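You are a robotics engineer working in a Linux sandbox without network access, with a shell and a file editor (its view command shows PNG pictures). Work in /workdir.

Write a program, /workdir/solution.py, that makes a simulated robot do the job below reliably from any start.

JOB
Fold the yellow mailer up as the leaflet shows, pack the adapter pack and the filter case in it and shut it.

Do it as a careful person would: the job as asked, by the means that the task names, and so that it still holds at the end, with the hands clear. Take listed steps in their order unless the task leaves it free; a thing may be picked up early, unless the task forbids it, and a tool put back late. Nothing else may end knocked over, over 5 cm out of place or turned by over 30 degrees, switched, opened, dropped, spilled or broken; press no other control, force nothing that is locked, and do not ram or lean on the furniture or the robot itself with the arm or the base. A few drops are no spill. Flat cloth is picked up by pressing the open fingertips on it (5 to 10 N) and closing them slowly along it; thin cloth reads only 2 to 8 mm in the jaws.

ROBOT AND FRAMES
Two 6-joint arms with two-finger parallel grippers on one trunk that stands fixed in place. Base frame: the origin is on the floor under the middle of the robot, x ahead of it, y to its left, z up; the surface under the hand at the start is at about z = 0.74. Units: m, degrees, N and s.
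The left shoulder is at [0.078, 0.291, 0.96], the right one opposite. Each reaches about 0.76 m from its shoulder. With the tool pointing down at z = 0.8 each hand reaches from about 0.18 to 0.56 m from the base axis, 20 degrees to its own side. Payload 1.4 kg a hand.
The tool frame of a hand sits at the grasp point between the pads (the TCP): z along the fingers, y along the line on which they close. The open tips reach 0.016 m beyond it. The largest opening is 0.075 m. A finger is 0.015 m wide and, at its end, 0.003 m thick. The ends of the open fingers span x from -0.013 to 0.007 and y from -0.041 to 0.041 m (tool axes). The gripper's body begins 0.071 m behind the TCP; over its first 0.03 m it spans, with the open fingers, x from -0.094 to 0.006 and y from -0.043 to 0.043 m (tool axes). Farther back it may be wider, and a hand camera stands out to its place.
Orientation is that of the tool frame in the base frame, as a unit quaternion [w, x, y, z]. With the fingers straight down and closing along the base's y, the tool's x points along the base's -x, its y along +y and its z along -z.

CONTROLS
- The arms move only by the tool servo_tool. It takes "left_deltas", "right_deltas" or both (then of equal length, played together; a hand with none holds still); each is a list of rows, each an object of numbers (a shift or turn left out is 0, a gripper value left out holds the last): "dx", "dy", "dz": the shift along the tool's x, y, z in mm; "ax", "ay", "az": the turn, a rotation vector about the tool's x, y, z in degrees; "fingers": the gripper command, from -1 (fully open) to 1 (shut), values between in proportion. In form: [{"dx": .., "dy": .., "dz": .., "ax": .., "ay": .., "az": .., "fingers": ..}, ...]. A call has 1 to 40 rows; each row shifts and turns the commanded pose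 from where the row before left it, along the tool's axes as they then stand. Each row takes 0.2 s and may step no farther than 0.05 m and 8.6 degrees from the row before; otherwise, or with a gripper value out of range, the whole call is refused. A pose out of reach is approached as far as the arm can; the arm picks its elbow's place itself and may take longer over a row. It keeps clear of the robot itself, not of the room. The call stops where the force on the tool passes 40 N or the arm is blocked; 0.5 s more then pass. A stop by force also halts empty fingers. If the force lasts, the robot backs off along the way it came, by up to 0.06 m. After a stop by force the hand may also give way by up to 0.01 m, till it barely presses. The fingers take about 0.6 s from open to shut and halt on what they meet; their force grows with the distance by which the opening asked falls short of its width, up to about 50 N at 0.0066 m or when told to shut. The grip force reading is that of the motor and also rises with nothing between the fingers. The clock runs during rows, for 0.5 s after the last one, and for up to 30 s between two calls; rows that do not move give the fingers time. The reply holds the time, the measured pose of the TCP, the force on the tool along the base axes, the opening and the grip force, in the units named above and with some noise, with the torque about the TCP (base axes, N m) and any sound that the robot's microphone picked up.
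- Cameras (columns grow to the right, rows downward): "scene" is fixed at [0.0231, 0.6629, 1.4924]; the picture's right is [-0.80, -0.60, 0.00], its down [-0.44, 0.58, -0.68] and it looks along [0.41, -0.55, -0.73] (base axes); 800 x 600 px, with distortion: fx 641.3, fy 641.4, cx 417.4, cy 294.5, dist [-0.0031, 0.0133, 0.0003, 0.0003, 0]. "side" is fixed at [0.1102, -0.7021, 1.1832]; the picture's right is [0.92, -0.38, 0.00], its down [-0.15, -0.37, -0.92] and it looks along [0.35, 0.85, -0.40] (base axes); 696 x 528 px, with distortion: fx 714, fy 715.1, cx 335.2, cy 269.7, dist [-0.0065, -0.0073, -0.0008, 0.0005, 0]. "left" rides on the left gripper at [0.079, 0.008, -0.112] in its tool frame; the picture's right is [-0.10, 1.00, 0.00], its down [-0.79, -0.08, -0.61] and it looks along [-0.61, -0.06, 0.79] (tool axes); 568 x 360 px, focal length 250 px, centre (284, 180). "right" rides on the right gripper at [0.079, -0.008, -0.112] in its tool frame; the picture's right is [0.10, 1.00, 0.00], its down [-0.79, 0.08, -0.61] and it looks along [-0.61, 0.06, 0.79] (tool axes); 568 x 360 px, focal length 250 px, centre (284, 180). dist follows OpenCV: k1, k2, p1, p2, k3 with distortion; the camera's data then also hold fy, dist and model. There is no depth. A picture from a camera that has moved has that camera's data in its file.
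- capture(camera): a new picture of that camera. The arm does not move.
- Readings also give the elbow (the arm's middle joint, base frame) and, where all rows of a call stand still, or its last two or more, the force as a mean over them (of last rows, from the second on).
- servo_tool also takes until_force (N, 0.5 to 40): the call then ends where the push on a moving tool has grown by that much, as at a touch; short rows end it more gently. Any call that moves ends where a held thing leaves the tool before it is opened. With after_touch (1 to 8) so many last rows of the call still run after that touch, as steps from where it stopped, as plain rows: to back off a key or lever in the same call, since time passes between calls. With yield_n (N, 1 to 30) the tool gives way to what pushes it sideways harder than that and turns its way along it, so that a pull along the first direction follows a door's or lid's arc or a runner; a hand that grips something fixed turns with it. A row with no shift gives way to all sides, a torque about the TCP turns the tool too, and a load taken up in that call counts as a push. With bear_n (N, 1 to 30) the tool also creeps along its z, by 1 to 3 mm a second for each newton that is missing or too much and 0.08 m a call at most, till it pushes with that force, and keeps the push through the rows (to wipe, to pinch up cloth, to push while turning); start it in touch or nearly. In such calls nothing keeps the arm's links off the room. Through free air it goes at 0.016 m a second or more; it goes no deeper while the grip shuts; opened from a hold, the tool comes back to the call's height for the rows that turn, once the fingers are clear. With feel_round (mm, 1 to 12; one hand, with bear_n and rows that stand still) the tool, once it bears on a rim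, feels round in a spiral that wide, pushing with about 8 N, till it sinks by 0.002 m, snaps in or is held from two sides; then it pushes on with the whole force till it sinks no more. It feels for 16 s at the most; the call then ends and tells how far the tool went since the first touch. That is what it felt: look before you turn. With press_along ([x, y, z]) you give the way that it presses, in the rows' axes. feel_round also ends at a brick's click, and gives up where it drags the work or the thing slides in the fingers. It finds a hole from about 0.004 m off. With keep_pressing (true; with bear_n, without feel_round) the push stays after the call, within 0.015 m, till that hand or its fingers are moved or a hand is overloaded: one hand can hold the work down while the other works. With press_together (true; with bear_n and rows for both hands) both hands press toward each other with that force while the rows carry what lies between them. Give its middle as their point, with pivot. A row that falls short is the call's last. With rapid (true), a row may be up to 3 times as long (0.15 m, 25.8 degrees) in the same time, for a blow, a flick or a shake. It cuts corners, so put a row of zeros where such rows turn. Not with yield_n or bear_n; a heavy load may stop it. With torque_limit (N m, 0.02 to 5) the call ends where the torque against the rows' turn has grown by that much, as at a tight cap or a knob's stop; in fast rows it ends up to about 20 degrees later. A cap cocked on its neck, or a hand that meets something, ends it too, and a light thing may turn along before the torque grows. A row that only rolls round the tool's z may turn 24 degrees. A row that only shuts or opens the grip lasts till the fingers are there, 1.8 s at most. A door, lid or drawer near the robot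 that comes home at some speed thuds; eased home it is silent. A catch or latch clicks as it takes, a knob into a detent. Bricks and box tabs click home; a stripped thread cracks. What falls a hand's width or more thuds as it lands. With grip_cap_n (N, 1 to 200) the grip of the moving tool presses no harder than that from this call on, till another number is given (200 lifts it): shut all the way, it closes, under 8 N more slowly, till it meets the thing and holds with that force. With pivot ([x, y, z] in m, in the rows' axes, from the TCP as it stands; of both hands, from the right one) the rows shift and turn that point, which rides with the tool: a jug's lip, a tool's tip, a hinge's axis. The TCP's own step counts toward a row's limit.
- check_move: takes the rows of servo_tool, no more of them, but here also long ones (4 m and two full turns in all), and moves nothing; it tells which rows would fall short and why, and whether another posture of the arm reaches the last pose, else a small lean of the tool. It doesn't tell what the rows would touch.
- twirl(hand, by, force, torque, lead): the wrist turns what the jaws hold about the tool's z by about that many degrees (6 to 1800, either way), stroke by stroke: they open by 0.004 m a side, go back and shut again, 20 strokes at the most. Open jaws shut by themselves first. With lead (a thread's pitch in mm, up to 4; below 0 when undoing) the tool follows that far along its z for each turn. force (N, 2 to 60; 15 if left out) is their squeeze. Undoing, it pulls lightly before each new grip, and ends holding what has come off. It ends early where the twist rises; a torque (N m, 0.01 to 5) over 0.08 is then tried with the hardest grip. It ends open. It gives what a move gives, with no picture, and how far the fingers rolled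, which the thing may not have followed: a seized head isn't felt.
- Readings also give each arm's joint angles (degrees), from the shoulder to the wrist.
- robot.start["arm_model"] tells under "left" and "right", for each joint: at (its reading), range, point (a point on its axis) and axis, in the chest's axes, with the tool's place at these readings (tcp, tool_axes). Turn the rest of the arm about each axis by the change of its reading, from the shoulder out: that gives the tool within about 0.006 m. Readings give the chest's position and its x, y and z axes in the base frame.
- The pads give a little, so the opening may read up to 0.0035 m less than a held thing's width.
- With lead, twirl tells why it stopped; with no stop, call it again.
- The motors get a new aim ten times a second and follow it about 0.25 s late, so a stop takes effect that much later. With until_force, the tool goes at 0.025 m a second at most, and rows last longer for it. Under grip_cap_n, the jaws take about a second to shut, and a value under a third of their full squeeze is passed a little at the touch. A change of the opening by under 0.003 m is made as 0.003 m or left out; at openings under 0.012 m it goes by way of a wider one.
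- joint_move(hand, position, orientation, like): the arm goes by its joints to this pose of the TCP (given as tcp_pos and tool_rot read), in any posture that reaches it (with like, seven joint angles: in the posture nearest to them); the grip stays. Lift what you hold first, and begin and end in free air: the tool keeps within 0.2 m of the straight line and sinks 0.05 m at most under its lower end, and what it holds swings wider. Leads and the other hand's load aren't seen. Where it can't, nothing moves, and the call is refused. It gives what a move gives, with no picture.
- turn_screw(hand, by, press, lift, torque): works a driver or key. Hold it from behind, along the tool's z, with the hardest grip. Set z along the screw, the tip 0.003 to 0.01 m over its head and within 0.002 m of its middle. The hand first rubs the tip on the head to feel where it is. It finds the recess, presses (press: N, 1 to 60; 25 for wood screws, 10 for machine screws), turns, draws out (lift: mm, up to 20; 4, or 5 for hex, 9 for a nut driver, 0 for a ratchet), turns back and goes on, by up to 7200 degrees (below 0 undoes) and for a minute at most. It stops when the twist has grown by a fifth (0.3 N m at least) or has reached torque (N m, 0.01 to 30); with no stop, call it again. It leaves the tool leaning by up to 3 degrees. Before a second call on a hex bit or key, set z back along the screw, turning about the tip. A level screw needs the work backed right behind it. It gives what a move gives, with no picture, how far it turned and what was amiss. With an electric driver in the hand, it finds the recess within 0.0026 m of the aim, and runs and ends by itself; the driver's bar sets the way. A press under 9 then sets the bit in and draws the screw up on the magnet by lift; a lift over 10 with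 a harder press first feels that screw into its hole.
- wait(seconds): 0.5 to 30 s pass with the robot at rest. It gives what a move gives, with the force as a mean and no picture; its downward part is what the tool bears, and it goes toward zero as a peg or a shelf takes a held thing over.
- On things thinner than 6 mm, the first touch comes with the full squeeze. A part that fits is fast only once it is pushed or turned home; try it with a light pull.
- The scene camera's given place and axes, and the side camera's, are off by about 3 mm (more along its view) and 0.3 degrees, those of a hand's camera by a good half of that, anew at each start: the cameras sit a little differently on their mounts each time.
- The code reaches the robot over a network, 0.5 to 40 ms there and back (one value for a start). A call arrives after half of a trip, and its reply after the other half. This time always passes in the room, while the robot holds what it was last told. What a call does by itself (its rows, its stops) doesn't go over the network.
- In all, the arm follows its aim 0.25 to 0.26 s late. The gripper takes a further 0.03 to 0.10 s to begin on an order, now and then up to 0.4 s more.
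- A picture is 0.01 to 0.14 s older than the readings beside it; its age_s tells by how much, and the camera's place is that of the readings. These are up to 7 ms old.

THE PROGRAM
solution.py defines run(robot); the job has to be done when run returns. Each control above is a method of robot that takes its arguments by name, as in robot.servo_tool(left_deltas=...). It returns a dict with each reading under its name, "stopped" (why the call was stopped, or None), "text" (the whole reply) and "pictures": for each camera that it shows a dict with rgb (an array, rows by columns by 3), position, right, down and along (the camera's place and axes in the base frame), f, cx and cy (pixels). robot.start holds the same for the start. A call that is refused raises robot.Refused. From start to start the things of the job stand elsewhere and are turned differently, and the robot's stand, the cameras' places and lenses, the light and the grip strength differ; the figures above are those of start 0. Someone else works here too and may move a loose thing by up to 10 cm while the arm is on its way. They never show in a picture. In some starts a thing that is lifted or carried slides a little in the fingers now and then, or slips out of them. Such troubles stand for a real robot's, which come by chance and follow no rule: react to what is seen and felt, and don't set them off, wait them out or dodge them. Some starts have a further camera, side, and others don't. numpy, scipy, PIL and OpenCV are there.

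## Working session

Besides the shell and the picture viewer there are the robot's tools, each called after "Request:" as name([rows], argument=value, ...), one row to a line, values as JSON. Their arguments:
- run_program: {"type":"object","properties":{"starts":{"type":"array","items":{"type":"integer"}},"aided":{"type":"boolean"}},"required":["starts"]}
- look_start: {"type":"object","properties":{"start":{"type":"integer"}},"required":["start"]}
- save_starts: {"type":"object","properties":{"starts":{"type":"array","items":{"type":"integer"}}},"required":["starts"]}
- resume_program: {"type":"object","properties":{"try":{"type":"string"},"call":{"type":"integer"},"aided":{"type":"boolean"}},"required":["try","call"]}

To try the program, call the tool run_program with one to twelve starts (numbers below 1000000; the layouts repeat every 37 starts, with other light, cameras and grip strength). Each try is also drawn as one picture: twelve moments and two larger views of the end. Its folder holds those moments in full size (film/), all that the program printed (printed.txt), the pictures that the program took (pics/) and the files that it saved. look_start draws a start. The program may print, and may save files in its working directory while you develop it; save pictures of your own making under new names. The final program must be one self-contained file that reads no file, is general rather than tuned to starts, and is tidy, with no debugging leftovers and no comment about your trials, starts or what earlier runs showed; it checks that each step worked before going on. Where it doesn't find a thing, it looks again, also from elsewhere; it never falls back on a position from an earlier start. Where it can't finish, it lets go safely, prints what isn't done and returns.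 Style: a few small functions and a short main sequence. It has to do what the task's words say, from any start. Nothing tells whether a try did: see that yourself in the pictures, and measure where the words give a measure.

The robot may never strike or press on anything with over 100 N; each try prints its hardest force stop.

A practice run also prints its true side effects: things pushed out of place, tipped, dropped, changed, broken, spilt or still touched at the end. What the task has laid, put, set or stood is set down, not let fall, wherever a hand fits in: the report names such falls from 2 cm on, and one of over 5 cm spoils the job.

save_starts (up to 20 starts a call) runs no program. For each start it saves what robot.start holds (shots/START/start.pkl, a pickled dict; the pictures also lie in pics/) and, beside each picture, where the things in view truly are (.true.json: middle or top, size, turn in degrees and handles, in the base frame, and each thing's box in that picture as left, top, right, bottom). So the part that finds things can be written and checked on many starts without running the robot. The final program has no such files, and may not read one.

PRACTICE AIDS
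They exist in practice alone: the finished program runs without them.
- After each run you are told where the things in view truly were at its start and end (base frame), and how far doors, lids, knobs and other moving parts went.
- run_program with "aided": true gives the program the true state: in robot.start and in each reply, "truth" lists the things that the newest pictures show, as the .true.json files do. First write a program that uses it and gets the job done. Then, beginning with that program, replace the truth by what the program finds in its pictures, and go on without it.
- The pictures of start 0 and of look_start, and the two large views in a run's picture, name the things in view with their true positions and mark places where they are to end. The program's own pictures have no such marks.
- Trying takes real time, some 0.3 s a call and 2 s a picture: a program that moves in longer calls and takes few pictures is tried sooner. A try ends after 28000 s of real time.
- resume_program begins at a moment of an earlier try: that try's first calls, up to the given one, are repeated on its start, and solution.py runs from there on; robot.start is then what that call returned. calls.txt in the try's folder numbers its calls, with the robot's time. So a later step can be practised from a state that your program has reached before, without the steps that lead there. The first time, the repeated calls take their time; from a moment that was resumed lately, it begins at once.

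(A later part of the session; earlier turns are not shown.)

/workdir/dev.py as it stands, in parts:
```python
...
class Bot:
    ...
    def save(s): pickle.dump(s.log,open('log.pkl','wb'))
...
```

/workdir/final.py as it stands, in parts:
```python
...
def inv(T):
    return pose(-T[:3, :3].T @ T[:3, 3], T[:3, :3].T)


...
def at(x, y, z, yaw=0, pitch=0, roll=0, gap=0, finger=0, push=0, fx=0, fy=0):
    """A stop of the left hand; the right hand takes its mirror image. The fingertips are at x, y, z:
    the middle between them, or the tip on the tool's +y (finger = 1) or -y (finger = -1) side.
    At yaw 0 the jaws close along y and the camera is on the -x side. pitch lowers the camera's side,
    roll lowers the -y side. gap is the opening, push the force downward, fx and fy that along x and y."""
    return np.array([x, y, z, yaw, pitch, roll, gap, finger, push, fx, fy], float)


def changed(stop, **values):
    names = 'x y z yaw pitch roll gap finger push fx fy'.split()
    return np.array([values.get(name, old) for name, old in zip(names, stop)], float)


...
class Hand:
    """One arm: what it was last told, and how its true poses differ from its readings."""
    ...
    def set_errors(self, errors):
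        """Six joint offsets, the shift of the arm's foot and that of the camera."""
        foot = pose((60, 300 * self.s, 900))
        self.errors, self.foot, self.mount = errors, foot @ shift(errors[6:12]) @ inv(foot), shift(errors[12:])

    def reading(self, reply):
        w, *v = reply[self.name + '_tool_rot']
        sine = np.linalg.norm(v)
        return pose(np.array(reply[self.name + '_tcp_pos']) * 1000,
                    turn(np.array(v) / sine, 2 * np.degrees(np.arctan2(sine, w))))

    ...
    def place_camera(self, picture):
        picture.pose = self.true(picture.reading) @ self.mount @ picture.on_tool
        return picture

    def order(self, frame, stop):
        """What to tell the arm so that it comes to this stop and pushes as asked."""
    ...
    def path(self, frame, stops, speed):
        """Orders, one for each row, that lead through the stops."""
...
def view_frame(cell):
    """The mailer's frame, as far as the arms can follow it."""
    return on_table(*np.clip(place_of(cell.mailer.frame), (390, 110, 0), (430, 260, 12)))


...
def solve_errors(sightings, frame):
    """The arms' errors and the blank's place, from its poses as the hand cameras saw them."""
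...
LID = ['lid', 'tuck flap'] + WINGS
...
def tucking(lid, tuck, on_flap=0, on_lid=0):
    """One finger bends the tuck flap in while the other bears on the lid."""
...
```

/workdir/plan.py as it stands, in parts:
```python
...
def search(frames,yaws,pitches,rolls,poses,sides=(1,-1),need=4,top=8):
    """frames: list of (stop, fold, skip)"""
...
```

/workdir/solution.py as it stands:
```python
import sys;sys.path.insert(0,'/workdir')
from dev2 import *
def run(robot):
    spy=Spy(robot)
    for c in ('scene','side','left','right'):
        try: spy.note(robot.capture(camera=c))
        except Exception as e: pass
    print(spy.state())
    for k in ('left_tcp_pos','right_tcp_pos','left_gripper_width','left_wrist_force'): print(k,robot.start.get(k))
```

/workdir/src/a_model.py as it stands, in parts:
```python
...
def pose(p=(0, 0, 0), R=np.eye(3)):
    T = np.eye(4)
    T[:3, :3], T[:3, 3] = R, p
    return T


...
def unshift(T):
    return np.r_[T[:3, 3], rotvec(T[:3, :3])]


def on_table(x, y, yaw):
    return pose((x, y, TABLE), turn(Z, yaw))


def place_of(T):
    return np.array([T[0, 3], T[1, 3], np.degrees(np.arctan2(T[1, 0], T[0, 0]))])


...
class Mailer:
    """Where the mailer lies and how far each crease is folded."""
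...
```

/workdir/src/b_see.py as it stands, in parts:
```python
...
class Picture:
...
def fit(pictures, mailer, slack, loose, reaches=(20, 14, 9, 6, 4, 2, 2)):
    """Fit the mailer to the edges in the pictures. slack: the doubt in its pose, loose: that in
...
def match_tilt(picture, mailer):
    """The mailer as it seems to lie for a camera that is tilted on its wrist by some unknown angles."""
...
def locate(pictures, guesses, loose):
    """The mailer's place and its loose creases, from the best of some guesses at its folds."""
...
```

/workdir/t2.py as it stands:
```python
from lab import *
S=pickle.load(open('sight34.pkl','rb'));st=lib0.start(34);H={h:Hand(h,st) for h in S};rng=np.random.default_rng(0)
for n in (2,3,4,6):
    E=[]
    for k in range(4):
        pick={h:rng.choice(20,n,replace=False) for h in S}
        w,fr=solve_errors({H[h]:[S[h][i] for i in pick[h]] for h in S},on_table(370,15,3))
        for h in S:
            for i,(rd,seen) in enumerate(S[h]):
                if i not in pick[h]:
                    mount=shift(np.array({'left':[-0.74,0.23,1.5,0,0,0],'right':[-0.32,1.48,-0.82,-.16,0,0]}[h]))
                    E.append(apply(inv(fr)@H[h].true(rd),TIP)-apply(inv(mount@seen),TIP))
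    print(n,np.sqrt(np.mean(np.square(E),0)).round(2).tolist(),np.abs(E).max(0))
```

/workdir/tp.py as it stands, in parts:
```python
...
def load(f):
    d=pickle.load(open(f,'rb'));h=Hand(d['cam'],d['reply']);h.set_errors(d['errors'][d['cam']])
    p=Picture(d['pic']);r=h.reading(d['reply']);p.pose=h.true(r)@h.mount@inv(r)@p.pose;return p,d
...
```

Request:
resume_program(try="122_start3706", call=286, aided=true)

```text
start 3706: the program ran to its end; ended at 601 s after 4 calls; force stops 0; side effects: mailer lid is still touched; mailer flap is still touched; picture: runs/124_start3706/film.png
truly, at the start (base frame, m): yellow mailer middle [0.401, 0.219, 0.741], turned -87.0 degrees; adapter pack middle [0.326, -0.053, 0.753], turned 76.0 degrees; yellow mailer inside top [0.405, 0.219, 0.743], turned -87.0 degrees; filter case middle [0.414, -0.075, 0.752], turned 76.0 degrees; yellow mailer front wall middle [0.314, 0.214, 0.741], turned to 0.0 degrees (shut 90.0, open 0.0); yellow mailer left front ear middle [0.309, 0.324, 0.741], turned to -0.0 degrees (shut 90.0, open 0.0); yellow mailer left outer wall middle [0.394, 0.338, 0.741], turned to -0.0 degrees (shut 90.0, open 0.0); yellow mailer right front ear middle [0.321, 0.105, 0.741], turned to -0.0 degrees (shut 90.0, open 0.0); yellow mailer left wall top middle [0.392, 0.372, 0.741], turned to 0.0 degrees (shut 90.0, open 0.0); yellow mailer right outer wall middle [0.407, 0.1, 0.741], turned to -0.0 degrees (shut 90.0, open 0.0); yellow mailer left inner wall middle [0.391, 0.405, 0.741], turned to 0.0 degrees (shut 90.0, open 0.0); yellow mailer back wall middle [0.488, 0.224, 0.741], turned to -0.0 degrees (shut 90.0, open 0.0); yellow mailer left back ear middle [0.48, 0.334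, 0.741], turned to 0.0 degrees (shut 90.0, open 0.0); yellow mailer right wall top middle [0.409, 0.067, 0.741], turned to 0.0 degrees (shut 90.0, open 0.0); yellow mailer right back ear middle [0.492, 0.114, 0.741], turned to 0.0 degrees (shut 90.0, open 0.0); yellow mailer right inner wall middle [0.411, 0.033, 0.741], turned to 0.0 degrees (shut 90.0, open 0.0)
truly, at the end (base frame, m): yellow mailer middle [0.406, 0.148, 0.741], turned -80.0 degrees; adapter pack middle [0.395, 0.182, 0.752], turned 101.0 degrees; yellow mailer inside top [0.41, 0.149, 0.743], turned -80.0 degrees; filter case middle [0.409, 0.112, 0.751], turned 101.0 degrees; yellow mailer right back ear middle [0.452, 0.07, 0.771], turned to 89.5 degrees (shut 90.0, open 0.0); yellow mailer tuck flap middle [0.433, 0.153, 0.902], turned to 108.3 degrees (shut 90.0, open 0.0); yellow mailer right wall top middle [0.421, 0.064, 0.803], turned to 83.1 degrees (shut 90.0, open 0.0); yellow mailer right lid wing middle [0.451, 0.078, 0.857], turned to 90.9 degrees (shut 90.0, open 0.0); yellow mailer right inner wall middle [0.421, 0.068, 0.773], turned to 96.2 degrees (shut 90.0, open 0.0); yellow mailer right outer wall middle [0.422, 0.061, 0.772], turned to 89.6 degrees (shut 90.0, open 0.0); yellow mailer lid middle [0.46, 0.158, 0.857], turned to 3.0 degrees (shut 90.0, open 0.0); yellow mailer back wall middle [0.462, 0.158, 0.772], turned to 89.6 degrees (shut 90.0, open 0.0); yellow mailer left lid wing middle [0.424, 0.23, 0.857], turned to 89.4 degrees (shut 90.0, open 0.0); yellow mailer front wall middle [0.351, 0.138, 0.772], turned to 90.1 degrees (shut 90.0, open 0.0); yellow mailer left back ear middle [0.423, 0.237, 0.771], turned to 89.5 degrees (shut 90.0, open 0.0); yellow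 mailer left inner wall middle [0.392, 0.228, 0.773], turned to 96.3 degrees (shut 90.0, open 0.0)
truly, parts that move: yellow mailer front wall turns from 90 (shut) to 0 (open) degrees: 0 at the start, 0 to 140.1 on the way, 90.1 at the end; yellow mailer left front ear turns from 90 (shut) to 0 (open) degrees: -0 at the start, -10.8 to 141.1 on the way, 89.5 at the end; yellow mailer left outer wall turns from 90 (shut) to 0 (open) degrees: -0 at the start, -0 to 90.4 on the way, 89.6 at the end; yellow mailer right front ear turns from 90 (shut) to 0 (open) degrees: -0 at the start, -10.8 to 141.1 on the way, 89.5 at the end; yellow mailer left wall top turns from 90 (shut) to 0 (open) degrees: 0 at the start, -0.4 to 99.3 on the way, 83 at the end; yellow mailer right outer wall turns from 90 (shut) to 0 (open) degrees: -0 at the start, -0.4 to 90.4 on the way, 89.6 at the end; yellow mailer left inner wall turns from 90 (shut) to 0 (open) degrees: 0 at the start, 0 to 107.8 on the way, 96.3 at the end; yellow mailer back wall turns from 90 (shut) to 0 (open) degrees: -0 at the start, -0.2 to 155.6 on the way, 89.6 at the end
fw=90 bw=90 lid=3 tf=108 lbe=90 lwt=83 liw=96 llw=89 rfe=90 rbe=90 row=90 rwt=83 riw=96 rlw=91 M=(406,148,10,0,0) ada=(395,182,752,101,0) fil=(409,112,751,101,0)
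left_tcp_pos [0.4502, 0.1106, 0.9208]
right_tcp_pos [0.4862, 0.0869, 0.7997]
left_gripper_width 0.0298
left_wrist_force [4.0, -1.7, 4.8]
```

Request:
resume_program(try="122_start3706", call=289, aided=true)

```text
start 3706: the program ran to its end; ended at 605 s after 4 calls; force stops 0; side effects: mailer lid is still touched; mailer flap is still touched; mailer right side is still touched; picture: runs/125_start3706/film.png
truly, at the start (base frame, m): yellow mailer middle [0.401, 0.219, 0.741], turned -87.0 degrees; adapter pack middle [0.326, -0.053, 0.753], turned 76.0 degrees; yellow mailer inside top [0.405, 0.219, 0.743], turned -87.0 degrees; filter case middle [0.414, -0.075, 0.752], turned 76.0 degrees; yellow mailer front wall middle [0.314, 0.214, 0.741], turned to 0.0 degrees (shut 90.0, open 0.0); yellow mailer left front ear middle [0.309, 0.324, 0.741], turned to -0.0 degrees (shut 90.0, open 0.0); yellow mailer left outer wall middle [0.394, 0.338, 0.741], turned to -0.0 degrees (shut 90.0, open 0.0); yellow mailer right front ear middle [0.321, 0.105, 0.741], turned to -0.0 degrees (shut 90.0, open 0.0); yellow mailer left wall top middle [0.392, 0.372, 0.741], turned to 0.0 degrees (shut 90.0, open 0.0); yellow mailer right outer wall middle [0.407, 0.1, 0.741], turned to -0.0 degrees (shut 90.0, open 0.0); yellow mailer left inner wall middle [0.391, 0.405, 0.741], turned to 0.0 degrees (shut 90.0, open 0.0); yellow mailer back wall middle [0.488, 0.224, 0.741], turned to -0.0 degrees (shut 90.0, open 0.0); yellow mailer left back ear middle [0.48, 0.334, 0.741], turned to 0.0 degrees (shut 90.0, open 0.0); yellow mailer right wall top middle [0.409, 0.067, 0.741], turned to 0.0 degrees (shut 90.0, open 0.0); yellow mailer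 right back ear middle [0.492, 0.114, 0.741], turned to 0.0 degrees (shut 90.0, open 0.0); yellow mailer right inner wall middle [0.411, 0.033, 0.741], turned to 0.0 degrees (shut 90.0, open 0.0)
truly, at the end (base frame, m): yellow mailer middle [0.409, 0.149, 0.741], turned -79.0 degrees; filter case middle [0.413, 0.112, 0.751], turned 102.0 degrees; yellow mailer tuck flap middle [0.363, 0.14, 0.829], turned to 104.0 degrees (shut 90.0, open 0.0); yellow mailer right wall top middle [0.426, 0.065, 0.803], turned to 83.1 degrees (shut 90.0, open 0.0); yellow mailer right inner wall middle [0.425, 0.069, 0.773], turned to 96.2 degrees (shut 90.0, open 0.0); yellow mailer right lid wing middle [0.42, 0.073, 0.81], turned to 90.9 degrees (shut 90.0, open 0.0); yellow mailer right outer wall middle [0.426, 0.062, 0.772], turned to 89.6 degrees (shut 90.0, open 0.0); yellow mailer lid middle [0.416, 0.15, 0.829], turned to 59.9 degrees (shut 90.0, open 0.0); yellow mailer front wall middle [0.354, 0.138, 0.772], turned to 90.1 degrees (shut 90.0, open 0.0); yellow mailer left lid wing middle [0.39, 0.224, 0.81], turned to 89.4 degrees (shut 90.0, open 0.0); yellow mailer left wall top middle [0.393, 0.232, 0.803], turned to 83.0 degrees (shut 90.0, open 0.0); yellow mailer left outer wall middle [0.393, 0.236, 0.772], turned to 89.6 degrees (shut 90.0, open 0.0); goods tray middle [0.37, -0.064, 0.746], turned 76.0 degrees; mailer leaflet middle [0.811, 0.246, 0.873], turned -91.0 degrees; teal t-shirt middle [0.619, -0.332, 0.79], its own corners (two of the hem, then the upper outer ends) [[0.576, -0.43, 0.746], [0.594, -0.398, 0.745], [0.659, -0.429, 0.775], [0.644, -0.428, 0.748]], the middle of its top edge [0.64, -0.273, 0.823], 12% lying open; washing basket middle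 [0.625, -0.328, 0.775], turned 180.0 degrees
truly, parts that move: yellow mailer front wall turns from 90 (shut) to 0 (open) degrees: 0 at the start, 0 to 90.1 on the way, 90.1 at the end; yellow mailer left front ear turns from 90 (shut) to 0 (open) degrees: -0 at the start, -0 to -0 on the way, -0 at the end; yellow mailer left outer wall turns from 90 (shut) to 0 (open) degrees: -0 at the start, -0 to 89.6 on the way, 89.6 at the end; yellow mailer right front ear turns from 90 (shut) to 0 (open) degrees: -0 at the start, -0 to -0 on the way, -0 at the end; yellow mailer left wall top turns from 90 (shut) to 0 (open) degrees: 0 at the start, 0 to 83 on the way, 83 at the end; yellow mailer right outer wall turns from 90 (shut) to 0 (open) degrees: -0 at the start, -0 to 89.6 on the way, 89.6 at the end; yellow mailer left inner wall turns from 90 (shut) to 0 (open) degrees: 0 at the start, 0 to 96.3 on the way, 96.3 at the end; yellow mailer back wall turns from 90 (shut) to 0 (open) degrees: -0 at the start, -0 to 91.3 on the way, 91.2 at the end
fw=90 bw=91 lid=60 tf=104 lbe=90 low=90 lwt=83 liw=96 llw=89 rbe=90 row=90 rwt=83 riw=96 rlw=91 M=(409,149,11,0,0) ada=(397,183,752,102,0) fil=(413,112,751,102,0) goo=(370,-64,746,76,0)
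left_tcp_pos [0.3731, 0.0964, 0.854]
right_tcp_pos [0.4866, 0.0871, 0.7998]
left_gripper_width 0.0298
left_wrist_force [-2.7, 1.7, 5.4]
```

Request:
resume_program(try="122_start3706", call=290, aided=true)

```text
start 3706: the program ran to its end; ended at 605 s after 4 calls; force stops 0; side effects: mailer lid is still touched; mailer flap is still touched; mailer back is still touched; picture: runs/126_start3706/film.png
truly, at the start (base frame, m): yellow mailer middle [0.401, 0.219, 0.741], turned -87.0 degrees; adapter pack middle [0.326, -0.053, 0.753], turned 76.0 degrees; yellow mailer inside top [0.405, 0.219, 0.743], turned -87.0 degrees; filter case middle [0.414, -0.075, 0.752], turned 76.0 degrees; yellow mailer front wall middle [0.314, 0.214, 0.741], turned to 0.0 degrees (shut 90.0, open 0.0); yellow mailer left front ear middle [0.309, 0.324, 0.741], turned to -0.0 degrees (shut 90.0, open 0.0); yellow mailer left outer wall middle [0.394, 0.338, 0.741], turned to -0.0 degrees (shut 90.0, open 0.0); yellow mailer right front ear middle [0.321, 0.105, 0.741], turned to -0.0 degrees (shut 90.0, open 0.0); yellow mailer left wall top middle [0.392, 0.372, 0.741], turned to 0.0 degrees (shut 90.0, open 0.0); yellow mailer right outer wall middle [0.407, 0.1, 0.741], turned to -0.0 degrees (shut 90.0, open 0.0); yellow mailer left inner wall middle [0.391, 0.405, 0.741], turned to 0.0 degrees (shut 90.0, open 0.0); yellow mailer back wall middle [0.488, 0.224, 0.741], turned to -0.0 degrees (shut 90.0, open 0.0); yellow mailer left back ear middle [0.48, 0.334, 0.741], turned to 0.0 degrees (shut 90.0, open 0.0); yellow mailer right wall top middle [0.409, 0.067, 0.741], turned to 0.0 degrees (shut 90.0, open 0.0); yellow mailer right back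 ear middle [0.492, 0.114, 0.741], turned to 0.0 degrees (shut 90.0, open 0.0); yellow mailer right inner wall middle [0.411, 0.033, 0.741], turned to 0.0 degrees (shut 90.0, open 0.0)
truly, at the end (base frame, m): filter case middle [0.423, 0.112, 0.751], turned 101.0 degrees; yellow mailer tuck flap middle [0.374, 0.141, 0.829], turned to 104.5 degrees (shut 90.0, open 0.0); yellow mailer right lid wing middle [0.43, 0.073, 0.81], turned to 90.9 degrees (shut 90.0, open 0.0); yellow mailer right wall top middle [0.435, 0.065, 0.803], turned to 83.1 degrees (shut 90.0, open 0.0); yellow mailer right inner wall middle [0.434, 0.069, 0.773], turned to 96.2 degrees (shut 90.0, open 0.0); yellow mailer right outer wall middle [0.435, 0.062, 0.772], turned to 89.6 degrees (shut 90.0, open 0.0); yellow mailer lid middle [0.428, 0.15, 0.829], turned to 61.1 degrees (shut 90.0, open 0.0); yellow mailer back wall middle [0.476, 0.159, 0.772], turned to 90.1 degrees (shut 90.0, open 0.0); yellow mailer front wall middle [0.365, 0.139, 0.772], turned to 91.3 degrees (shut 90.0, open 0.0); yellow mailer left lid wing middle [0.403, 0.225, 0.81], turned to 89.4 degrees (shut 90.0, open 0.0); yellow mailer left wall top middle [0.405, 0.233, 0.803], turned to 83.0 degrees (shut 90.0, open 0.0); yellow mailer left outer wall middle [0.405, 0.236, 0.772], turned to 89.6 degrees (shut 90.0, open 0.0); goods tray middle [0.37, -0.064, 0.746], turned 76.0 degrees; mailer leaflet middle [0.811, 0.246, 0.873], turned -91.0 degrees; teal t-shirt middle [0.619, -0.332, 0.79], its own corners (two of the hem, then the upper outer ends) [[0.576, -0.43, 0.746], [0.594, -0.398, 0.745], [0.659, -0.429, 0.775], [0.644, -0.428, 0.748]], the middle of its top edge [0.64, -0.273, 0.823], 12% lying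 open; washing basket middle [0.625, -0.328, 0.775], turned 180.0 degrees
truly, parts that move: yellow mailer front wall turns from 90 (shut) to 0 (open) degrees: 0 at the start, 0 to 91.3 on the way, 91.3 at the end; yellow mailer left front ear turns from 90 (shut) to 0 (open) degrees: -0 at the start, -0 to -0 on the way, -0 at the end; yellow mailer left outer wall turns from 90 (shut) to 0 (open) degrees: -0 at the start, -0 to 89.6 on the way, 89.6 at the end; yellow mailer right front ear turns from 90 (shut) to 0 (open) degrees: -0 at the start, -0 to -0 on the way, -0 at the end; yellow mailer left wall top turns from 90 (shut) to 0 (open) degrees: 0 at the start, 0 to 83 on the way, 83 at the end; yellow mailer right outer wall turns from 90 (shut) to 0 (open) degrees: -0 at the start, -0 to 89.6 on the way, 89.6 at the end; yellow mailer left inner wall turns from 90 (shut) to 0 (open) degrees: 0 at the start, 0 to 96.3 on the way, 96.3 at the end; yellow mailer back wall turns from 90 (shut) to 0 (open) degrees: -0 at the start, -0 to 91.3 on the way, 90.1 at the end
fw=91 bw=90 lid=61 tf=104 lbe=90 low=90 lwt=83 liw=96 llw=89 rbe=90 row=90 rwt=83 riw=96 rlw=91 M=(420,149,10,0,0) ada=(408,183,752,101,0) fil=(423,112,751,101,0) goo=(370,-64,746,76,0)
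left_tcp_pos [0.3824, 0.0963, 0.8479]
right_tcp_pos [0.495, 0.0873, 0.7995]
left_gripper_width 0.0342
left_wrist_force [-8.6, 1.2, 16.6]
```

```bash
cd /workdir && cp final.py solution.py && cat > lids.py <<'EOF'
import sys,glob,re
for run in sys.argv[1:]:
  for f in sorted(glob.glob(f'runs/{run}_start*/log.txt')):
    st={};rows=[];est=None
    for l in open(f):
        if l.startswith('  seen'):
            m=re.findall(r'\[([^\]]*)\]',l)
            if len(m)>1 and not rows: est=m[1]
        for k,v in re.findall(r' (lid|tf|llw|rlw|fw|M)=(\S+)',l):
            if not l.startswith('  seen'): st[k]=v
        if ' shut_lid' in l or ' lower_lid' in l:
            m=re.search(r'L\[([^\]]*)\]\[([^\]]*)\]',l)
            rows.append((st.get('lid'),st.get('tf'),int(st['M'][1:].split(',')[0]),m[2] if m else ''))
    if not rows: continue
    x0=rows[0][2]
    print(f[5:-8],'est',' '.join(est.split()),'|',' '.join(f'{a}/{b}/{x-x0:+d}' for a,b,x,o in rows[1:9]),'| off',rows[6][3],rows[7][3],'w',st.get('llw'),st.get('rlw'))
EOF
python lids.py 119 120 123
```

```text
119_start2972 est -0.9 0.7 0. | -1/66/+0 0/109/+0 2/116/+0 26/117/+0 41/122/+0 57/123/+4 72/115/+7 78/100/+6 | off 3,0,4 0,1,1 w 96 90
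119_start2973 est 5.7 1. -0. | -1/67/+0 1/113/+0 2/119/+0 25/122/+0 41/125/+0 56/128/+1 70/123/+3 76/110/+2 | off 3,2,4 2,2,2 w 93 92
119_start2974 est -2.8 -0.5 0.1 | 0/67/+0 1/111/+0 2/118/+0 25/121/+0 39/125/+0 56/126/+3 68/122/+4 78/100/+3 | off 2,0,5 0,0,4 w 89 94
119_start2975 est -6.3 1.9 0.6 | 0/66/+0 2/112/+0 3/118/+0 27/119/+0 43/120/+0 60/119/+1 72/112/+3 80/99/+1 | off -3,1,1 -6,1,-1 w 90 92
119_start2976 est -1. -5.8 -1.1 | -1/67/+0 1/117/+0 1/120/+0 24/123/+0 39/128/+1 54/130/+1 68/127/+3 75/117/+2 | off 4,1,5 3,1,3 w 92 93
119_start2977 est -10.7 5.1 0. | -1/66/+0 1/112/+0 2/119/+0 24/122/+0 38/128/+0 53/131/+1 68/125/+3 75/114/+2 | off 6,0,6 3,-1,4 w 95 94
119_start2978 est -8.2 10.3 0.9 | 0/67/+0 0/107/+0 2/114/+0 25/120/+0 40/124/+0 56/125/+2 69/120/+5 75/105/+3 | off 2,3,3 1,2,2 w 95 93
119_start2979 est 5.8 2.4 0.7 | -1/67/+0 0/113/+0 3/119/+0 26/122/+0 41/128/+1 56/128/+1 71/124/+2 77/113/+2 | off 3,1,4 1,1,1 w 93 91
119_start2980 est 1.2 -1.3 -0.8 | -1/67/+0 0/113/+0 2/118/+0 25/121/+0 40/124/+0 58/124/+2 71/117/+5 77/100/+4 | off 2,2,2 1,2,1 w 90 92
119_start2981 est -5.5 -0.5 -0.2 | 0/66/+0 2/111/+0 2/114/+0 24/118/+0 39/123/+1 55/126/+3 68/122/+5 75/107/+4 | off 4,1,5 3,1,4 w 89 90
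119_start2982 est 7.2 5.7 0.9 | 0/66/+0 0/109/+0 2/115/+0 26/117/+0 42/120/+0 58/121/+1 70/116/+4 78/99/+2 | off 1,-1,3 -1,0,2 w 89 92
119_start2983 est -5.9 2.3 0.6 | -1/66/+0 1/110/+0 3/118/+0 26/119/+0 41/122/+1 56/122/+4 68/119/+5 77/100/+4 | off 3,0,4 1,0,2 w 89 89
120_start2984 est -5.6 -2.7 0.6 | -1/66/-1 0/109/-1 2/114/+0 25/117/+0 40/122/+0 54/128/+0 67/126/+1 74/116/+0 | off 2,0,4 1,0,4 w 96 90
120_start2985 est -10.6 4.4 0.1 | -1/67/+0 0/109/+0 3/115/+0 26/117/+0 43/120/+1 60/118/+4 73/109/+9 78/100/+6 | off 0,1,1 -1,2,0 w 89 91
120_start2986 est -2.6 2.7 0.4 | -1/67/+0 0/110/+0 3/116/+0 26/116/+0 43/120/+1 59/117/+3 71/112/+6 77/100/+5 | off -1,1,3 -2,2,2 w 95 90
120_start2987 est -6. 0.4 0.1 | -1/66/+0 0/109/+0 1/115/+0 24/121/+0 39/125/+0 54/127/+2 67/124/+4 73/112/+3 | off 4,1,5 3,1,4 w 91 90
120_start2988 est -5.4 1.5 -0.1 | 0/66/+0 0/109/+0 3/116/+0 26/117/+0 40/122/+0 58/121/+2 70/115/+6 77/100/+5 | off -1,1,4 -1,2,3 w 89 92
120_start2989 est 7.9 -5.2 -1.1 | -1/66/+0 0/110/+0 0/120/+0 23/122/+0 37/129/+0 53/131/+1 67/127/+2 73/118/+2 | off 6,-1,5 3,-1,4 w 91 93
120_start2990 est 0.4 0.5 0.4 | -1/67/+0 0/111/+0 1/115/+0 23/121/+0 37/128/+0 53/130/+2 67/131/+3 73/124/+2 | off 6,1,6 4,1,3 w 94 92
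120_start2991 est 1.3 5.6 0.4 | -1/66/+0 0/105/+0 2/108/+0 25/114/+0 39/120/+0 56/124/+2 67/121/+4 74/102/+3 | off 0,2,2 -1,2,3 w 90 93
120_start2992 est -6. 2.9 0.4 | -1/67/+0 0/108/+0 3/114/+0 26/118/+0 41/121/+1 59/122/+2 70/118/+4 78/100/+3 | off 0,0,1 -1,0,1 w 96 92
120_start2993 est 6.5 -1.1 -0.6 | -1/67/+0 0/111/+0 3/119/+0 26/121/+0 41/122/+0 60/120/+3 72/114/+6 79/99/+4 | off -1,0,1 -1,1,-1 w 93 89
120_start2994 est 4.9 -2.2 -0.6 | -1/66/+0 0/111/+0 2/118/+0 25/122/+0 40/126/+1 57/126/+3 69/122/+4 78/100/+3 | off 3,0,2 2,0,2 w 96 89
120_start2995 est -10. -1. -0.8 | -1/66/+0 0/108/+0 1/110/+0 26/114/+0 41/116/+0 58/117/+3 69/113/+5 76/101/+4 | off -1,0,3 -2,1,2 w 92 93
123_start3706 est -0.4 -1. 0.4 | -1/66/+0 0/107/+0 2/111/+1 25/115/+1 41/121/+1 57/120/+3 70/116/+7 76/101/+5 | off 0,-2,2 0,-1,1 w 94 89
```

```bash
cd /workdir && grep "seen" runs/119_start2977/log.txt | tail -5; ls runs/125_start3706 runs/125_start3706/pics; cat runs/125_start3706/log.txt; cat > /tmp/t.py <<'EOF'
import sys;sys.path.insert(0,'/workdir')
from dev2 import *
import glob
d=pickle.load(open(sorted(glob.glob('/workdir/runs/123_start3706/pic*.pkl'))[-1],'rb'))
print(d['errors'])
for a in (45,60,71):
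    print(a,tucking(a, np.interp(a, [30, 60], [113, 123]), 3, 0.5 + a / 40))
EOF
python /tmp/t.py; cat runs/125_start3706/pics/*left.json
```

```text
  seen 0.38 0.79 [393.3 147.5   9.7] [-11.7   5.5  -0.3] 
  seen 0.41 0.78 [401.4 148.7   8.6] [-9.6  4.7 -0.4] lid=-1/-1 tf=68/66 llw=-1/0 rlw=-2/0
  seen 0.43 0.78 [405.6 146.2   8.1] [-10.4   6.2   0.1] lid=-1/-1 tf=68/66 llw=97/95 rlw=-2/0
  seen 0.43 0.76 [405.3 146.1   8. ] [-10.7   5.1   0. ] lid=-1/-1 tf=68/66 llw=97/95 rlw=96/94
  seen 0.41 0.92 [406.1 144.7   8.7] [-9.9  4.7  0.7] lid=90/91 tf=122/88 llw=67/95 rlw=96/94
runs/125_start3706:
calls.txt
film
film.png
log.txt
pics
printed.txt
solution.py

runs/125_start3706/pics:
334_scene.json
334_scene.png
335_side.json
335_side.png
336_left.json
336_left.png
337_right.json
337_right.png
{'left': array([-0.1,  0. ,  1. , -0.8, -1.5, -3.1,  1. , -0.9, -1.5,  0.4, -0.7,  0.1, -0.5,  0.3, -1.2,  0.1, -0. ,  0. ]), 'right': array([-0. , -0.6, -0.2,  1.1,  0.9,  1.2, -0.8,  1.6, -2.5, -0.8,  0.1, -0. , -2.4,  0.3,  0.2, -0. , -0.2,  0. ])}
45 [-31.3 -45.  111.9 -90.   15.   30.2  29.7  -1.    2.    1.7   0. ]
60 [-38.5 -45.   87.4 -90.   15.   35.9  30.3  -1.    1.6   2.    0. ]
71 [-41.5 -45.   68.8 -90.   15.   35.9  34.   -1.    1.4   2.2   0. ]
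{"position": [0.2929, 0.1834, 0.9237], "right": [0.7714, 0.2435, 0.5879], "down": [-0.274, -0.7068, 0.6522], "along": [0.5744, -0.6642, -0.4785], "f": 250.3, "cx": 284.0, "cy": 180.0, "age_s": 0.026}
```

```bash
cd /workdir && python -c "
from PIL import Image
import glob
ims=[]
for r in ('124','125','126'):
    fs=sorted(glob.glob(f'runs/{r}_start3706/pics/*_left.png'))[-1:]+sorted(glob.glob(f'runs/{r}_start3706/pics/*_right.png'))[-1:]
    print(fs); ims+= [Image.open(f).convert('RGB') for f in fs]
W,H=568,360
im=Image.new('RGB',(W*2,H*3))
for i,x in enumerate(ims): im.paste(x,((i%2)*W,(i//2)*H))
im.save('/tmp/m.png')
"
```

```text
['runs/124_start3706/pics/332_left.png', 'runs/124_start3706/pics/333_right.png']
['runs/125_start3706/pics/336_left.png', 'runs/125_start3706/pics/337_right.png']
['runs/126_start3706/pics/337_left.png', 'runs/126_start3706/pics/338_right.png']
```

View /tmp/m.png

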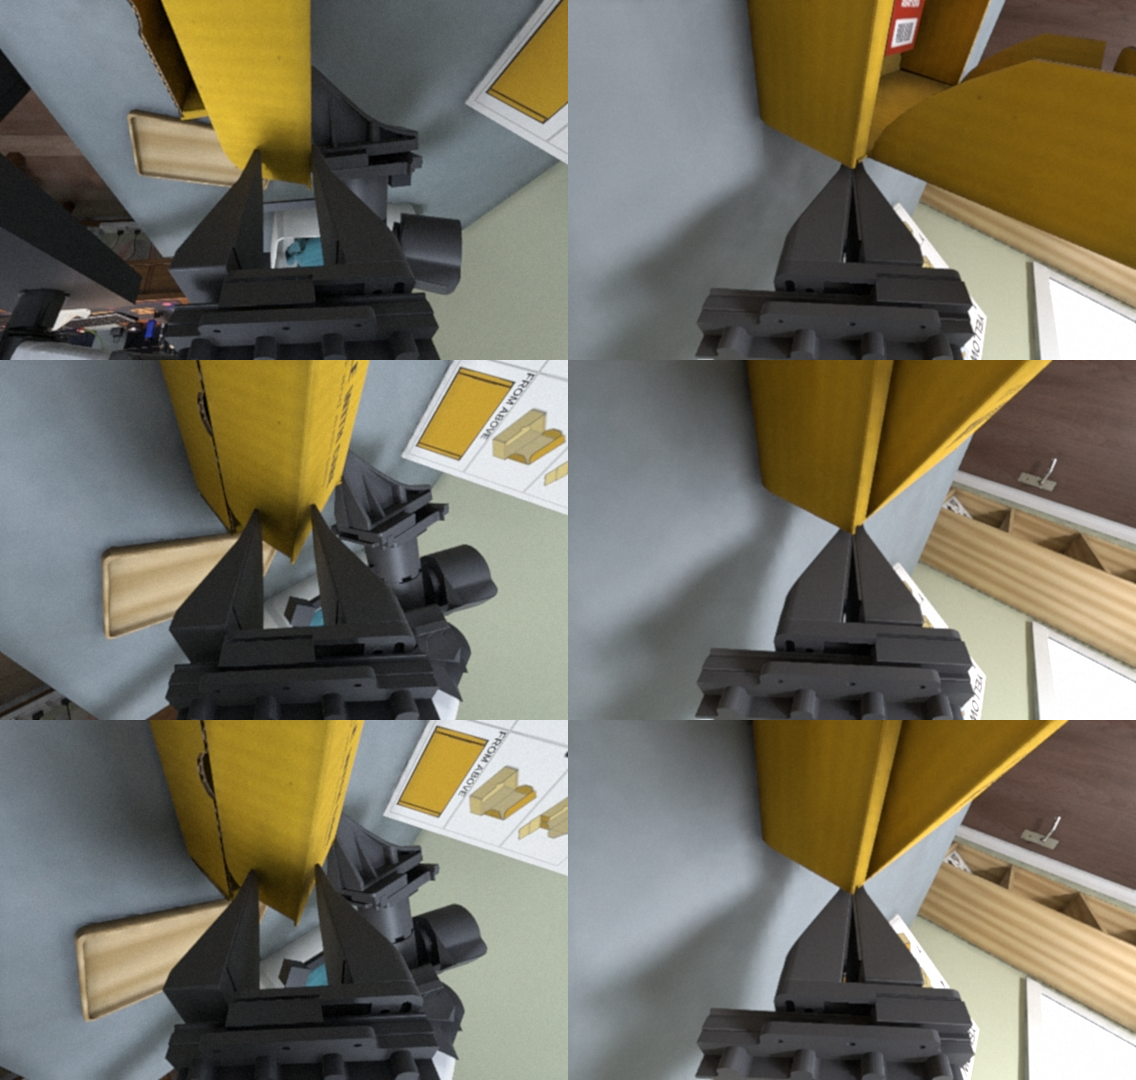

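```bash
cd /workdir && cat > /tmp/t.py <<'EOF'
import sys;sys.path.insert(0,'/workdir')
from dev2 import *
import glob
d=pickle.load(open(sorted(glob.glob('/workdir/runs/123_start3706/pic*.pkl'))[-1],'rb'))
L=Hand('left',d['reply']);L.set_errors(d['errors']['left'])
R=Hand('right',d['reply']);R.set_errors(d['errors']['right'])
F=on_table(400.6,148,10.4)
for nm,stop in (('113',tucking(0,113,3,.5)),('60',tucking(60,123,3,2)),('71',tucking(71,123,3,2.3))):
    print(nm,L.order(F,stop)[:3,3],L.order(F,changed(stop,push=0,fx=0))[:3,3])
print('failed: 450.2 110.6 920.8 | 373.1 96.4 854 | 382.4 96.3 847.9')
print(R.order(F,at(65, 60, 46, -4, 0, -55)*R.mirror)[:3,3],'failed 486.2 86.9 799.7')
EOF
python /tmp/t.py; sed -n 1,400p src/d_look.py | grep -n "def survey" ; sed -n '/^def survey/,/^def /p' src/d_look.py
```

```text
113 [450.2 115.9 918.6] [449.5 115.2 920.5]
60 [375.6 100.1 852.4] [374.2  99.6 851.8]
71 [374.6  99.6 835.2] [372.5  99.2 834. ]
failed: 450.2 110.6 920.8 | 373.1 96.4 854 | 382.4 96.3 847.9
[480.4  90.3 799.6] failed 486.2 86.9 799.7
67:def survey(cell, loose=(), before=None, hands=None):
def survey(cell, loose=(), before=None, hands=None):
    """Look at the mailer, as a rule with both hands, and update its place and the named creases."""
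    hands = hands or cell.hands
    guesses = [cell.mailer] + ([Mailer(cell.mailer.frame, before)] if before else [])
    views = [FAR_VIEW, NEAR_VIEW] if cell.mailer.fold['left inner wall'] > 80 else [NEAR_VIEW, FAR_VIEW]
    pictures = []
    for view in views + [above(FAR_VIEW, 100)]:
        cell.move({hand: [view] * 3 for hand in hands}, frame=view_frame(cell))
        pictures = pictures[-2:] + [cell.look(hand) for hand in hands]
        mailer, share = locate(pictures, guesses, loose)
        if share > 0.3 and outline_share(pictures, mailer) > 0.6:
            cell.mailer = mailer
            return pictures
    raise Failed('the mailer is not to be made out')
```

```bash
cd /workdir && cat src/d_look.py; ls runs/122_start3706/pics/*.png | xargs -n1 basename | tr '\n' ' '
```

```text
# ---------------------------------------------------------------- looking

BLANK_VIEWS = [at(-10, 130, 110, 0, 15, -45), at(-60, 60, 130, -20, 30, -20), at(-60, 90, 130, -70, 30, 25),
               at(-30, 100, 130, -80, 40, -5), at(-50, 90, 130, -30, 15, -20)]
NEAR_VIEW, FAR_VIEW = at(-70, 130, 150, -40, 35, -15, OPEN), at(-55, 170, 170, -8, 35, 0)


def view_frame(cell):
    """The mailer's frame, as far as the arms can follow it."""
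    return on_table(*np.clip(place_of(cell.mailer.frame), (390, 110, 0), (430, 260, 12)))


def find_blank(cell, attempt=0):
    """Find the flat blank anywhere on the table. The arms hide parts of it, so they take a new stand each time."""
    first = cell.robot.start['pictures']
    cell.move({hand: [at(320, 400, 250, -30 * attempt, 0, 0, OPEN)] * 3 for hand in cell.hands}, frame=WORLD)
    pictures = [Picture(cell.robot.capture(camera=name)['pictures'][name]) for name in ('scene', 'side') if name in first]
    pictures += [cell.look(hand) for hand in cell.hands] if attempt else map(Picture, first.values())
    cell.mailer = match_outline(pictures, cell.mailer, grid(range(250, 650, 50), range(-200, 500, 50), range(0, 360, 20)))


def solve_errors(sightings, frame):
    """The arms' errors and the blank's place, from its poses as the hand cameras saw them."""
    hands = list(sightings)

    def misfit(v):
        rest = [v[:3] / 20]
        blank = frame @ pose((v[0], v[1], 0), turn(Z, v[2]))
        for hand, errors in zip(hands, v[3:].reshape(-1, 18)):
            hand.set_errors(errors)
            rest.append(errors / Hand.DOUBT)
            for picture, seen in sightings[hand]:
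                rest.append(unshift(inv(blank) @ hand.true(picture.reading) @ hand.mount @ seen) / np.repeat([0.4, 0.1], 3))
        return np.concatenate(rest)

    best = least_squares(misfit, np.zeros(3 + 18 * len(hands)), method='lm').x
    return np.abs(misfit(best)).max(), frame @ pose((best[0], best[1], 0), turn(Z, best[2]))


def sight_blank(cell, hand):
    """Pictures of the flat blank from several sides, each with the blank's pose on the tool."""
    sightings = []
    park(cell, cell.other(hand))
    for view in BLANK_VIEWS:
        cell.move({hand: [view] * 3}, frame=view_frame(cell))
        picture = cell.look(hand)
        seen, share = fit([picture], match_tilt(picture, cell.mailer), [20, 20, 20, 4, 4, 4], {}, (28, 20, 14, 9, 6, 4, 2, 2))
        if share > 0.5:
            sightings.append((picture, picture.on_tool @ inv(picture.pose) @ seen.frame))
    return sightings


def calibrate(cell):
    """Work out the arms' errors by looking at the flat blank. Gives the pictures, with their true poses."""
    for attempt in (1, 2, 3):
        sightings = {hand: sight_blank(cell, hand) for hand in cell.hands}
        worst, frame = solve_errors(sightings, cell.mailer.frame)
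        if worst < 8 and min(map(len, sightings.values())) >= 4:
            cell.mailer.frame = frame
            return [hand.place_camera(picture) for hand in cell.hands for picture, _ in sightings[hand]]
        for hand in cell.hands:
            hand.set_errors(np.zeros(18))
        find_blank(cell, attempt)
    raise Failed('the blank is not to be made out')


def survey(cell, loose=(), before=None, hands=None):
    """Look at the mailer, as a rule with both hands, and update its place and the named creases."""
    hands = hands or cell.hands
    guesses = [cell.mailer] + ([Mailer(cell.mailer.frame, before)] if before else [])
    views = [FAR_VIEW, NEAR_VIEW] if cell.mailer.fold['left inner wall'] > 80 else [NEAR_VIEW, FAR_VIEW]
    pictures = []
    for view in views + [above(FAR_VIEW, 100)]:
        cell.move({hand: [view] * 3 for hand in hands}, frame=view_frame(cell))
        pictures = pictures[-2:] + [cell.look(hand) for hand in hands]
        mailer, share = locate(pictures, guesses, loose)
        if share > 0.3 and outline_share(pictures, mailer) > 0.6:
            cell.mailer = mailer
            return pictures
    raise Failed('the mailer is not to be made out')


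000_left.png 000_right.png 000_scene.png 000_side.png 002_scene.png 003_side.png 007_left.png 009_left.png 012_left.png 014_left.png 016_left.png 020_right.png 022_right.png 025_right.png 027_right.png 029_right.png 044_left.png 045_right.png 049_left.png 051_left.png 054_left.png 056_left.png 058_left.png 062_right.png 064_right.png 067_right.png 069_right.png 071_right.png 087_left.png 088_right.png 100_left.png 101_right.png 128_left.png 129_right.png 145_left.png 146_right.png 165_left.png 166_right.png 186_left.png 187_right.png 208_left.png 209_right.png 218_left.png 219_right.png 222_left.png 225_right.png 228_right.png 236_right.png 239_right.png 246_left.png 253_left.png 254_right.png 257_left.png 262_left.png 265_right.png 268_right.png 274_left.png 282_left.png 283_right.png 286_left.png 297_left.png 298_right.png 310_left.png 311_right.png 323_left.png 324_right.png 341_left.png 342_right.png 357_left.png 358_right.png 373_left.png 374_right.png 
```

```bash
cd /workdir && sed -n '/^class Picture/,/^def /p' src/b_see.py | head -50; cat > /tmp/t.py <<'EOF'
import sys;sys.path.insert(0,'/workdir')
from dev2 import *
import glob,json
from PIL import Image
P=sorted(glob.glob('/workdir/runs/123_start3706/pic*.pkl'))
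D=[pickle.load(open(p,'rb')) for p in P]
d=D[-1]
H={n:Hand(n,d['reply']) for n in('left','right')}
on={}
for e in D:
    if e['cam'] in H: on[e['cam']]=inv(H[e['cam']].reading(e['reply']))@Picture(e['pic']).pose
def load(n,cam):
    b=f'/workdir/runs/122_start3706/pics/{n:03d}_{cam}'
    j=json.load(open(b+'.json'));j['rgb']=np.array(Image.open(b+'.png').convert('RGB'))
    p=Picture(j);p.on_tool=on[cam];p.reading=p.pose@inv(on[cam]);return H[cam].place_camera(p)
for n in H: H[n].set_errors(d['errors'][n])
p=[load(44,'left'),load(45,'right')]
m,sh=locate(p,[Mailer(on_table(400,222,11))],[]);print(place_of(m.frame),sh)
S={}
for cam,ns in(('left',(49,51,54,56,58)),('right',(62,64,67,69,71))):
    S[H[cam]]=[]
    for n in ns:
        picture=load(n,cam)
        seen, share = fit([picture], match_tilt(picture, m), [20, 20, 20, 4, 4, 4], {}, (28, 20, 14, 9, 6, 4, 2, 2))
        print(n,round(share,2))
        S[H[cam]].append((picture, picture.on_tool @ inv(picture.pose) @ seen.frame))
w,f=solve_errors(S,m.frame);print(w,place_of(f))
for n in H: print(H[n].errors);print(d['errors'][n])
fold=dict(D[-3]['fold']);fold.update({'lid':0,'tuck flap':67})
p=[load(323,'left'),load(324,'right')]
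m,sh=locate(p,[Mailer(on_table(405,146,10),fold)],LID);print(place_of(m.frame),sh,{n:round(m.fold[n]) for n in LID})
F=m.frame;L,R=H['left'],H['right']
for nm,stop in (('113',tucking(0,113,3,.5)),('60',tucking(60,123,3,2)),('71',tucking(71,123,3,2.3))):
    print(nm,L.order(F,stop)[:3,3],L.order(F,changed(stop,push=0,fx=0))[:3,3])
print('failed: 450.2 110.6 920.8 | 373.1 96.4 854 | 382.4 96.3 847.9')
print(R.order(F,at(65, 60, 46, -4, 0, -55)*R.mirror)[:3,3],'failed 486.2 86.9 799.7')
for a,b in((341,342),(357,358),(373,374)):
    p=[load(a,'left'),load(b,'right')]
    m,sh=locate(p,[Mailer(m.frame,{**fold,'lid':90,'tuck flap':90}),m],LID);print(place_of(m.frame),sh,{n:round(m.fold[n]) for n in LID})
EOF
python /tmp/t.py
```

```text
class Picture:
    def __init__(self, data):
        self.data = data
        axes = np.array([data['right'], data['down'], data['along']], float).T
        self.pose = pose(np.array(data['position']) * 1000, turn(rotvec(axes), 1))
        self.rgb = cv2.GaussianBlur(np.asarray(data['rgb'], np.float32), (0, 0), 0.6)
        r, g, b = cv2.split(self.rgb)
        self.chroma = (r + g) / 2 - b
        self.yellow = 2 * (np.minimum(r, 1.25 * g) - b) / (r + g + 20)
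        self.dark = self.rgb.max(2) < 0.5 * np.median(self.rgb.max(2))
        self.card = self.votes(self.yellow > YELLOW)
        robot = cv2.morphologyEx(np.uint8(self.dark & (self.yellow < 0.3)), cv2.MORPH_OPEN, np.ones((5, 5)))
        self.unhidden = 1.0 - cv2.dilate(robot, np.ones((7, 7)))
        dv, du = np.gradient(np.log(r + g + 30))
        gate = cv2.dilate(np.uint8(self.yellow > YELLOW), np.ones((5, 5)))
        self.lines = [cv2.GaussianBlur(gate * a, (0, 0), 1.3) for a in (du * du - dv * dv, 2 * du * dv)]

    def votes(self, mask):
        """At half size: 1 in the mask, 0 where the robot's dark parts may hide it, -1 elsewhere."""
        return np.where(mask, 1, self.dark - 1.0).astype(np.float32)[::2, ::2].copy()

    def project(self, points):
        """Pixels of points given in the camera's frame."""
        d = self.data
        x, y = np.moveaxis(points[..., :2] / np.maximum(points[..., 2:], 1), -1, 0)
        k1, k2, p1, p2, k3 = d.get('dist', [0] * 5)
        r = np.minimum(x * x + y * y, 2)
        g = 1 + k1 * r + k2 * r ** 2 + k3 * r ** 3
        x, y = x * g + 2 * p1 * x * y + p2 * (r + 2 * x * x), y * g + p1 * (r + 2 * y * y) + 2 * p2 * x * y
        return np.stack([d['cx'] - 0.5 + d['f'] * x, d['cy'] - 0.5 + d.get('fy', d['f']) * y], -1)

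    def pixels(self, points):
        return self.project(apply(inv(self.pose), points))

    def on_plane(self, pixel, height):
        """Where the ray through a pixel of a hand camera comes to this height."""
        d, eye = self.data, self.pose[:3, 3]
        ray = self.pose[:3, :3] @ (pixel[0] + 0.5 - d['cx'], pixel[1] + 0.5 - d['cy'], d['f'])
        return eye[:2] + ray[:2] * (height - eye[2]) / min(ray[2], -1)


def sample(image, pixels, outside=np.nan):
[400.8 220.6  10.4] 0.8381240544629349
49 0.71
51 0.83
54 0.87
56 0.97
58 0.76
62 0.7
64 0.82
67 0.87
69 0.98
71 0.75
2.2953870345454197 [400.7 220.6  10.5]
[-0.2  0.1  0.5 -0.6 -1.6 -3.3  0.8 -1.2 -1.1  0.2 -0.5  0.2  0.6 -0.9  0.   0.   0.1  0. ]
[-0.1  0.   1.  -0.8 -1.5 -3.1  1.  -0.9 -1.5  0.4 -0.7  0.1 -0.5  0.3 -1.2  0.1 -0.   0. ]
[-0.1 -0.3 -0.1  0.7  0.8  1.2 -0.7  1.2  0.2 -0.9  0.2 -0.1 -1.7  0.7 -0.2  0.  -0.3 -0. ]
[-0.  -0.6 -0.2  1.1  0.9  1.2 -0.8  1.6 -2.5 -0.8  0.1 -0.  -2.4  0.3  0.2 -0.  -0.2  0. ]
[406.  145.6   9.4] 0.39723320158102765 {'lid': 0, 'tuck flap': 69, 'left lid wing': 92, 'right lid wing': 93}
113 [453.6 112.7 917.2] [452.8 111.9 919.1]
60 [378.7  99.5 850.8] [377.1  99.  850.2]
71 [377.6  99.2 833.7] [375.5  98.9 832.5]
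failed: 450.2 110.6 920.8 | 373.1 96.4 854 | 382.4 96.3 847.9
[483.7  88.2 799.9] failed 486.2 86.9 799.7
[403.2 147.2   5. ] 0.5383542538354253 {'lid': 56, 'tuck flap': 48, 'left lid wing': 92, 'right lid wing': -6}
[410.2 148.9   4.6] 0.5347938144329897 {'lid': 57, 'tuck flap': 46, 'left lid wing': 0, 'right lid wing': -2}
[418.  150.1   4.7] 0.5523932729624839 {'lid': 57, 'tuck flap': 46, 'left lid wing': -1, 'right lid wing': -2}
```

```bash
cd /workdir && python - <<'EOF'
s=open('/tmp/t.py').read()
s=s[:s.index("fold=dict(D[-3]")]+'''
class C: pass
fold=dict(D[-3]['fold']);fold.update({'lid':0,'tuck flap':67})
m=Mailer(on_table(405,146,10),fold)
for a,b in((310,311),(323,324),(341,342),(357,358),(373,374)):
    p=[load(a,'left'),load(b,'right')]
    c=C();c.mailer=m
    if a>310:
        for q,h in zip(p,H.values()):
            o=h.order(view_frame(c),FAR_VIEW*h.mirror)
            print('   ',h.name,'base',(q.reading-o)[:3,3],'tool',unshift(inv(o)@q.reading))
    m,sh=locate(p,[Mailer(m.frame,{**fold,'lid':90,'tuck flap':90}),Mailer(m.frame,{**fold,'right lid wing':0}),Mailer(m.frame,fold),m],LID);print(a,place_of(m.frame),sh,{n:round(m.fold[n]) for n in LID})
print('good')
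for e in D[-8:]:
    h=H[e['cam']];h.set_errors(e['errors'][h.name]);c=C();c.mailer=Mailer(e['frame'])
    o=h.order(view_frame(c),FAR_VIEW*h.mirror);r=h.reading(e['reply'])
    print('   ',h.name,'base',(r-o)[:3,3],'tool',unshift(inv(o)@r))
'''
open('/tmp/t2.py','w').write(s)
EOF
python /tmp/t2.py | tail -24
```

```text
[-0.1 -0.3 -0.1  0.7  0.8  1.2 -0.7  1.2  0.2 -0.9  0.2 -0.1 -1.7  0.7 -0.2  0.  -0.3 -0. ]
[-0.  -0.6 -0.2  1.1  0.9  1.2 -0.8  1.6 -2.5 -0.8  0.1 -0.  -2.4  0.3  0.2 -0.  -0.2  0. ]
310 [405.8 144.9   9.2] 0.4365924491771539 {'lid': 0, 'tuck flap': 69, 'left lid wing': 94, 'right lid wing': -2}
    left base [-4.3 -1.4  1.7] tool [ 2.7 -1.1 -3.9 -0.5  0.   0.1]
    right base [2.2 0.3 1. ] tool [-2.3 -0.4  0.4 -0.   0.2 -0.3]
323 [406.  145.6   9.4] 0.39723320158102765 {'lid': 0, 'tuck flap': 69, 'left lid wing': 92, 'right lid wing': 93}
    left base [-5.1 -2.3  2. ] tool [ 3.3 -1.9 -4.6  0.2  0.1  0.1]
    right base [ 2.6 -2.1 -0.3] tool [-1.3 -2.8  1.2  0.   0.2 -0.1]
341 [403.2 147.2   5. ] 0.5383542538354253 {'lid': 56, 'tuck flap': 48, 'left lid wing': 92, 'right lid wing': -6}
    left base [-5.3 -2.3  0.9] tool [ 3.9 -2.2 -3.7  0.   0.1  0.1]
    right base [2.5 0.5 1.2] tool [-2.8 -0.1  0.5 -0.1  0.  -0. ]
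357 [410.2 148.9   4.6] 0.5347938144329897 {'lid': 57, 'tuck flap': 46, 'left lid wing': 0, 'right lid wing': -2}
    left base [-6.8 -2.9  1.1] tool [ 5.  -2.9 -4.7  0.1  0.1  0. ]
    right base [ 2.8 -0.2  0.5] tool [-2.5 -0.9  1.2 -0.2  0.  -0.1]
373 [418.  150.1   4.7] 0.5523932729624839 {'lid': 57, 'tuck flap': 46, 'left lid wing': -1, 'right lid wing': -2}
good
    left base [-0.9 -2.1  0.6] tool [ 0.6 -2.  -1.   0.   0.1  0.2]
    right base [-1.6 -0.3 -0.2] tool [ 1.4  0.2 -0.8  0.1  0.  -0.4]
    left base [-0.7 -2.1 -0. ] tool [ 0.8 -2.1 -0.5  0.3  0.3  0.1]
    right base [ 0.4 -0.5  0.2] tool [-0.4 -0.6 -0.1  0.2  0.2 -0.5]
    left base [ 0.1 -0.6  0.3] tool [-0.2 -0.7 -0.2 -0.4  0.1  0.3]
    right base [-1.1 -0.1  0. ] tool [ 0.8  0.3 -0.6  0.2  0.1 -0.3]
    left base [ 0.3 -2.4 -0.7] tool [ 0.4 -2.4  0.6  0.1  0.   0.1]
    right base [-1.  -2.7 -0.1] tool [ 1.5 -2.2 -1.  -0.1  0.3 -0.1]
```

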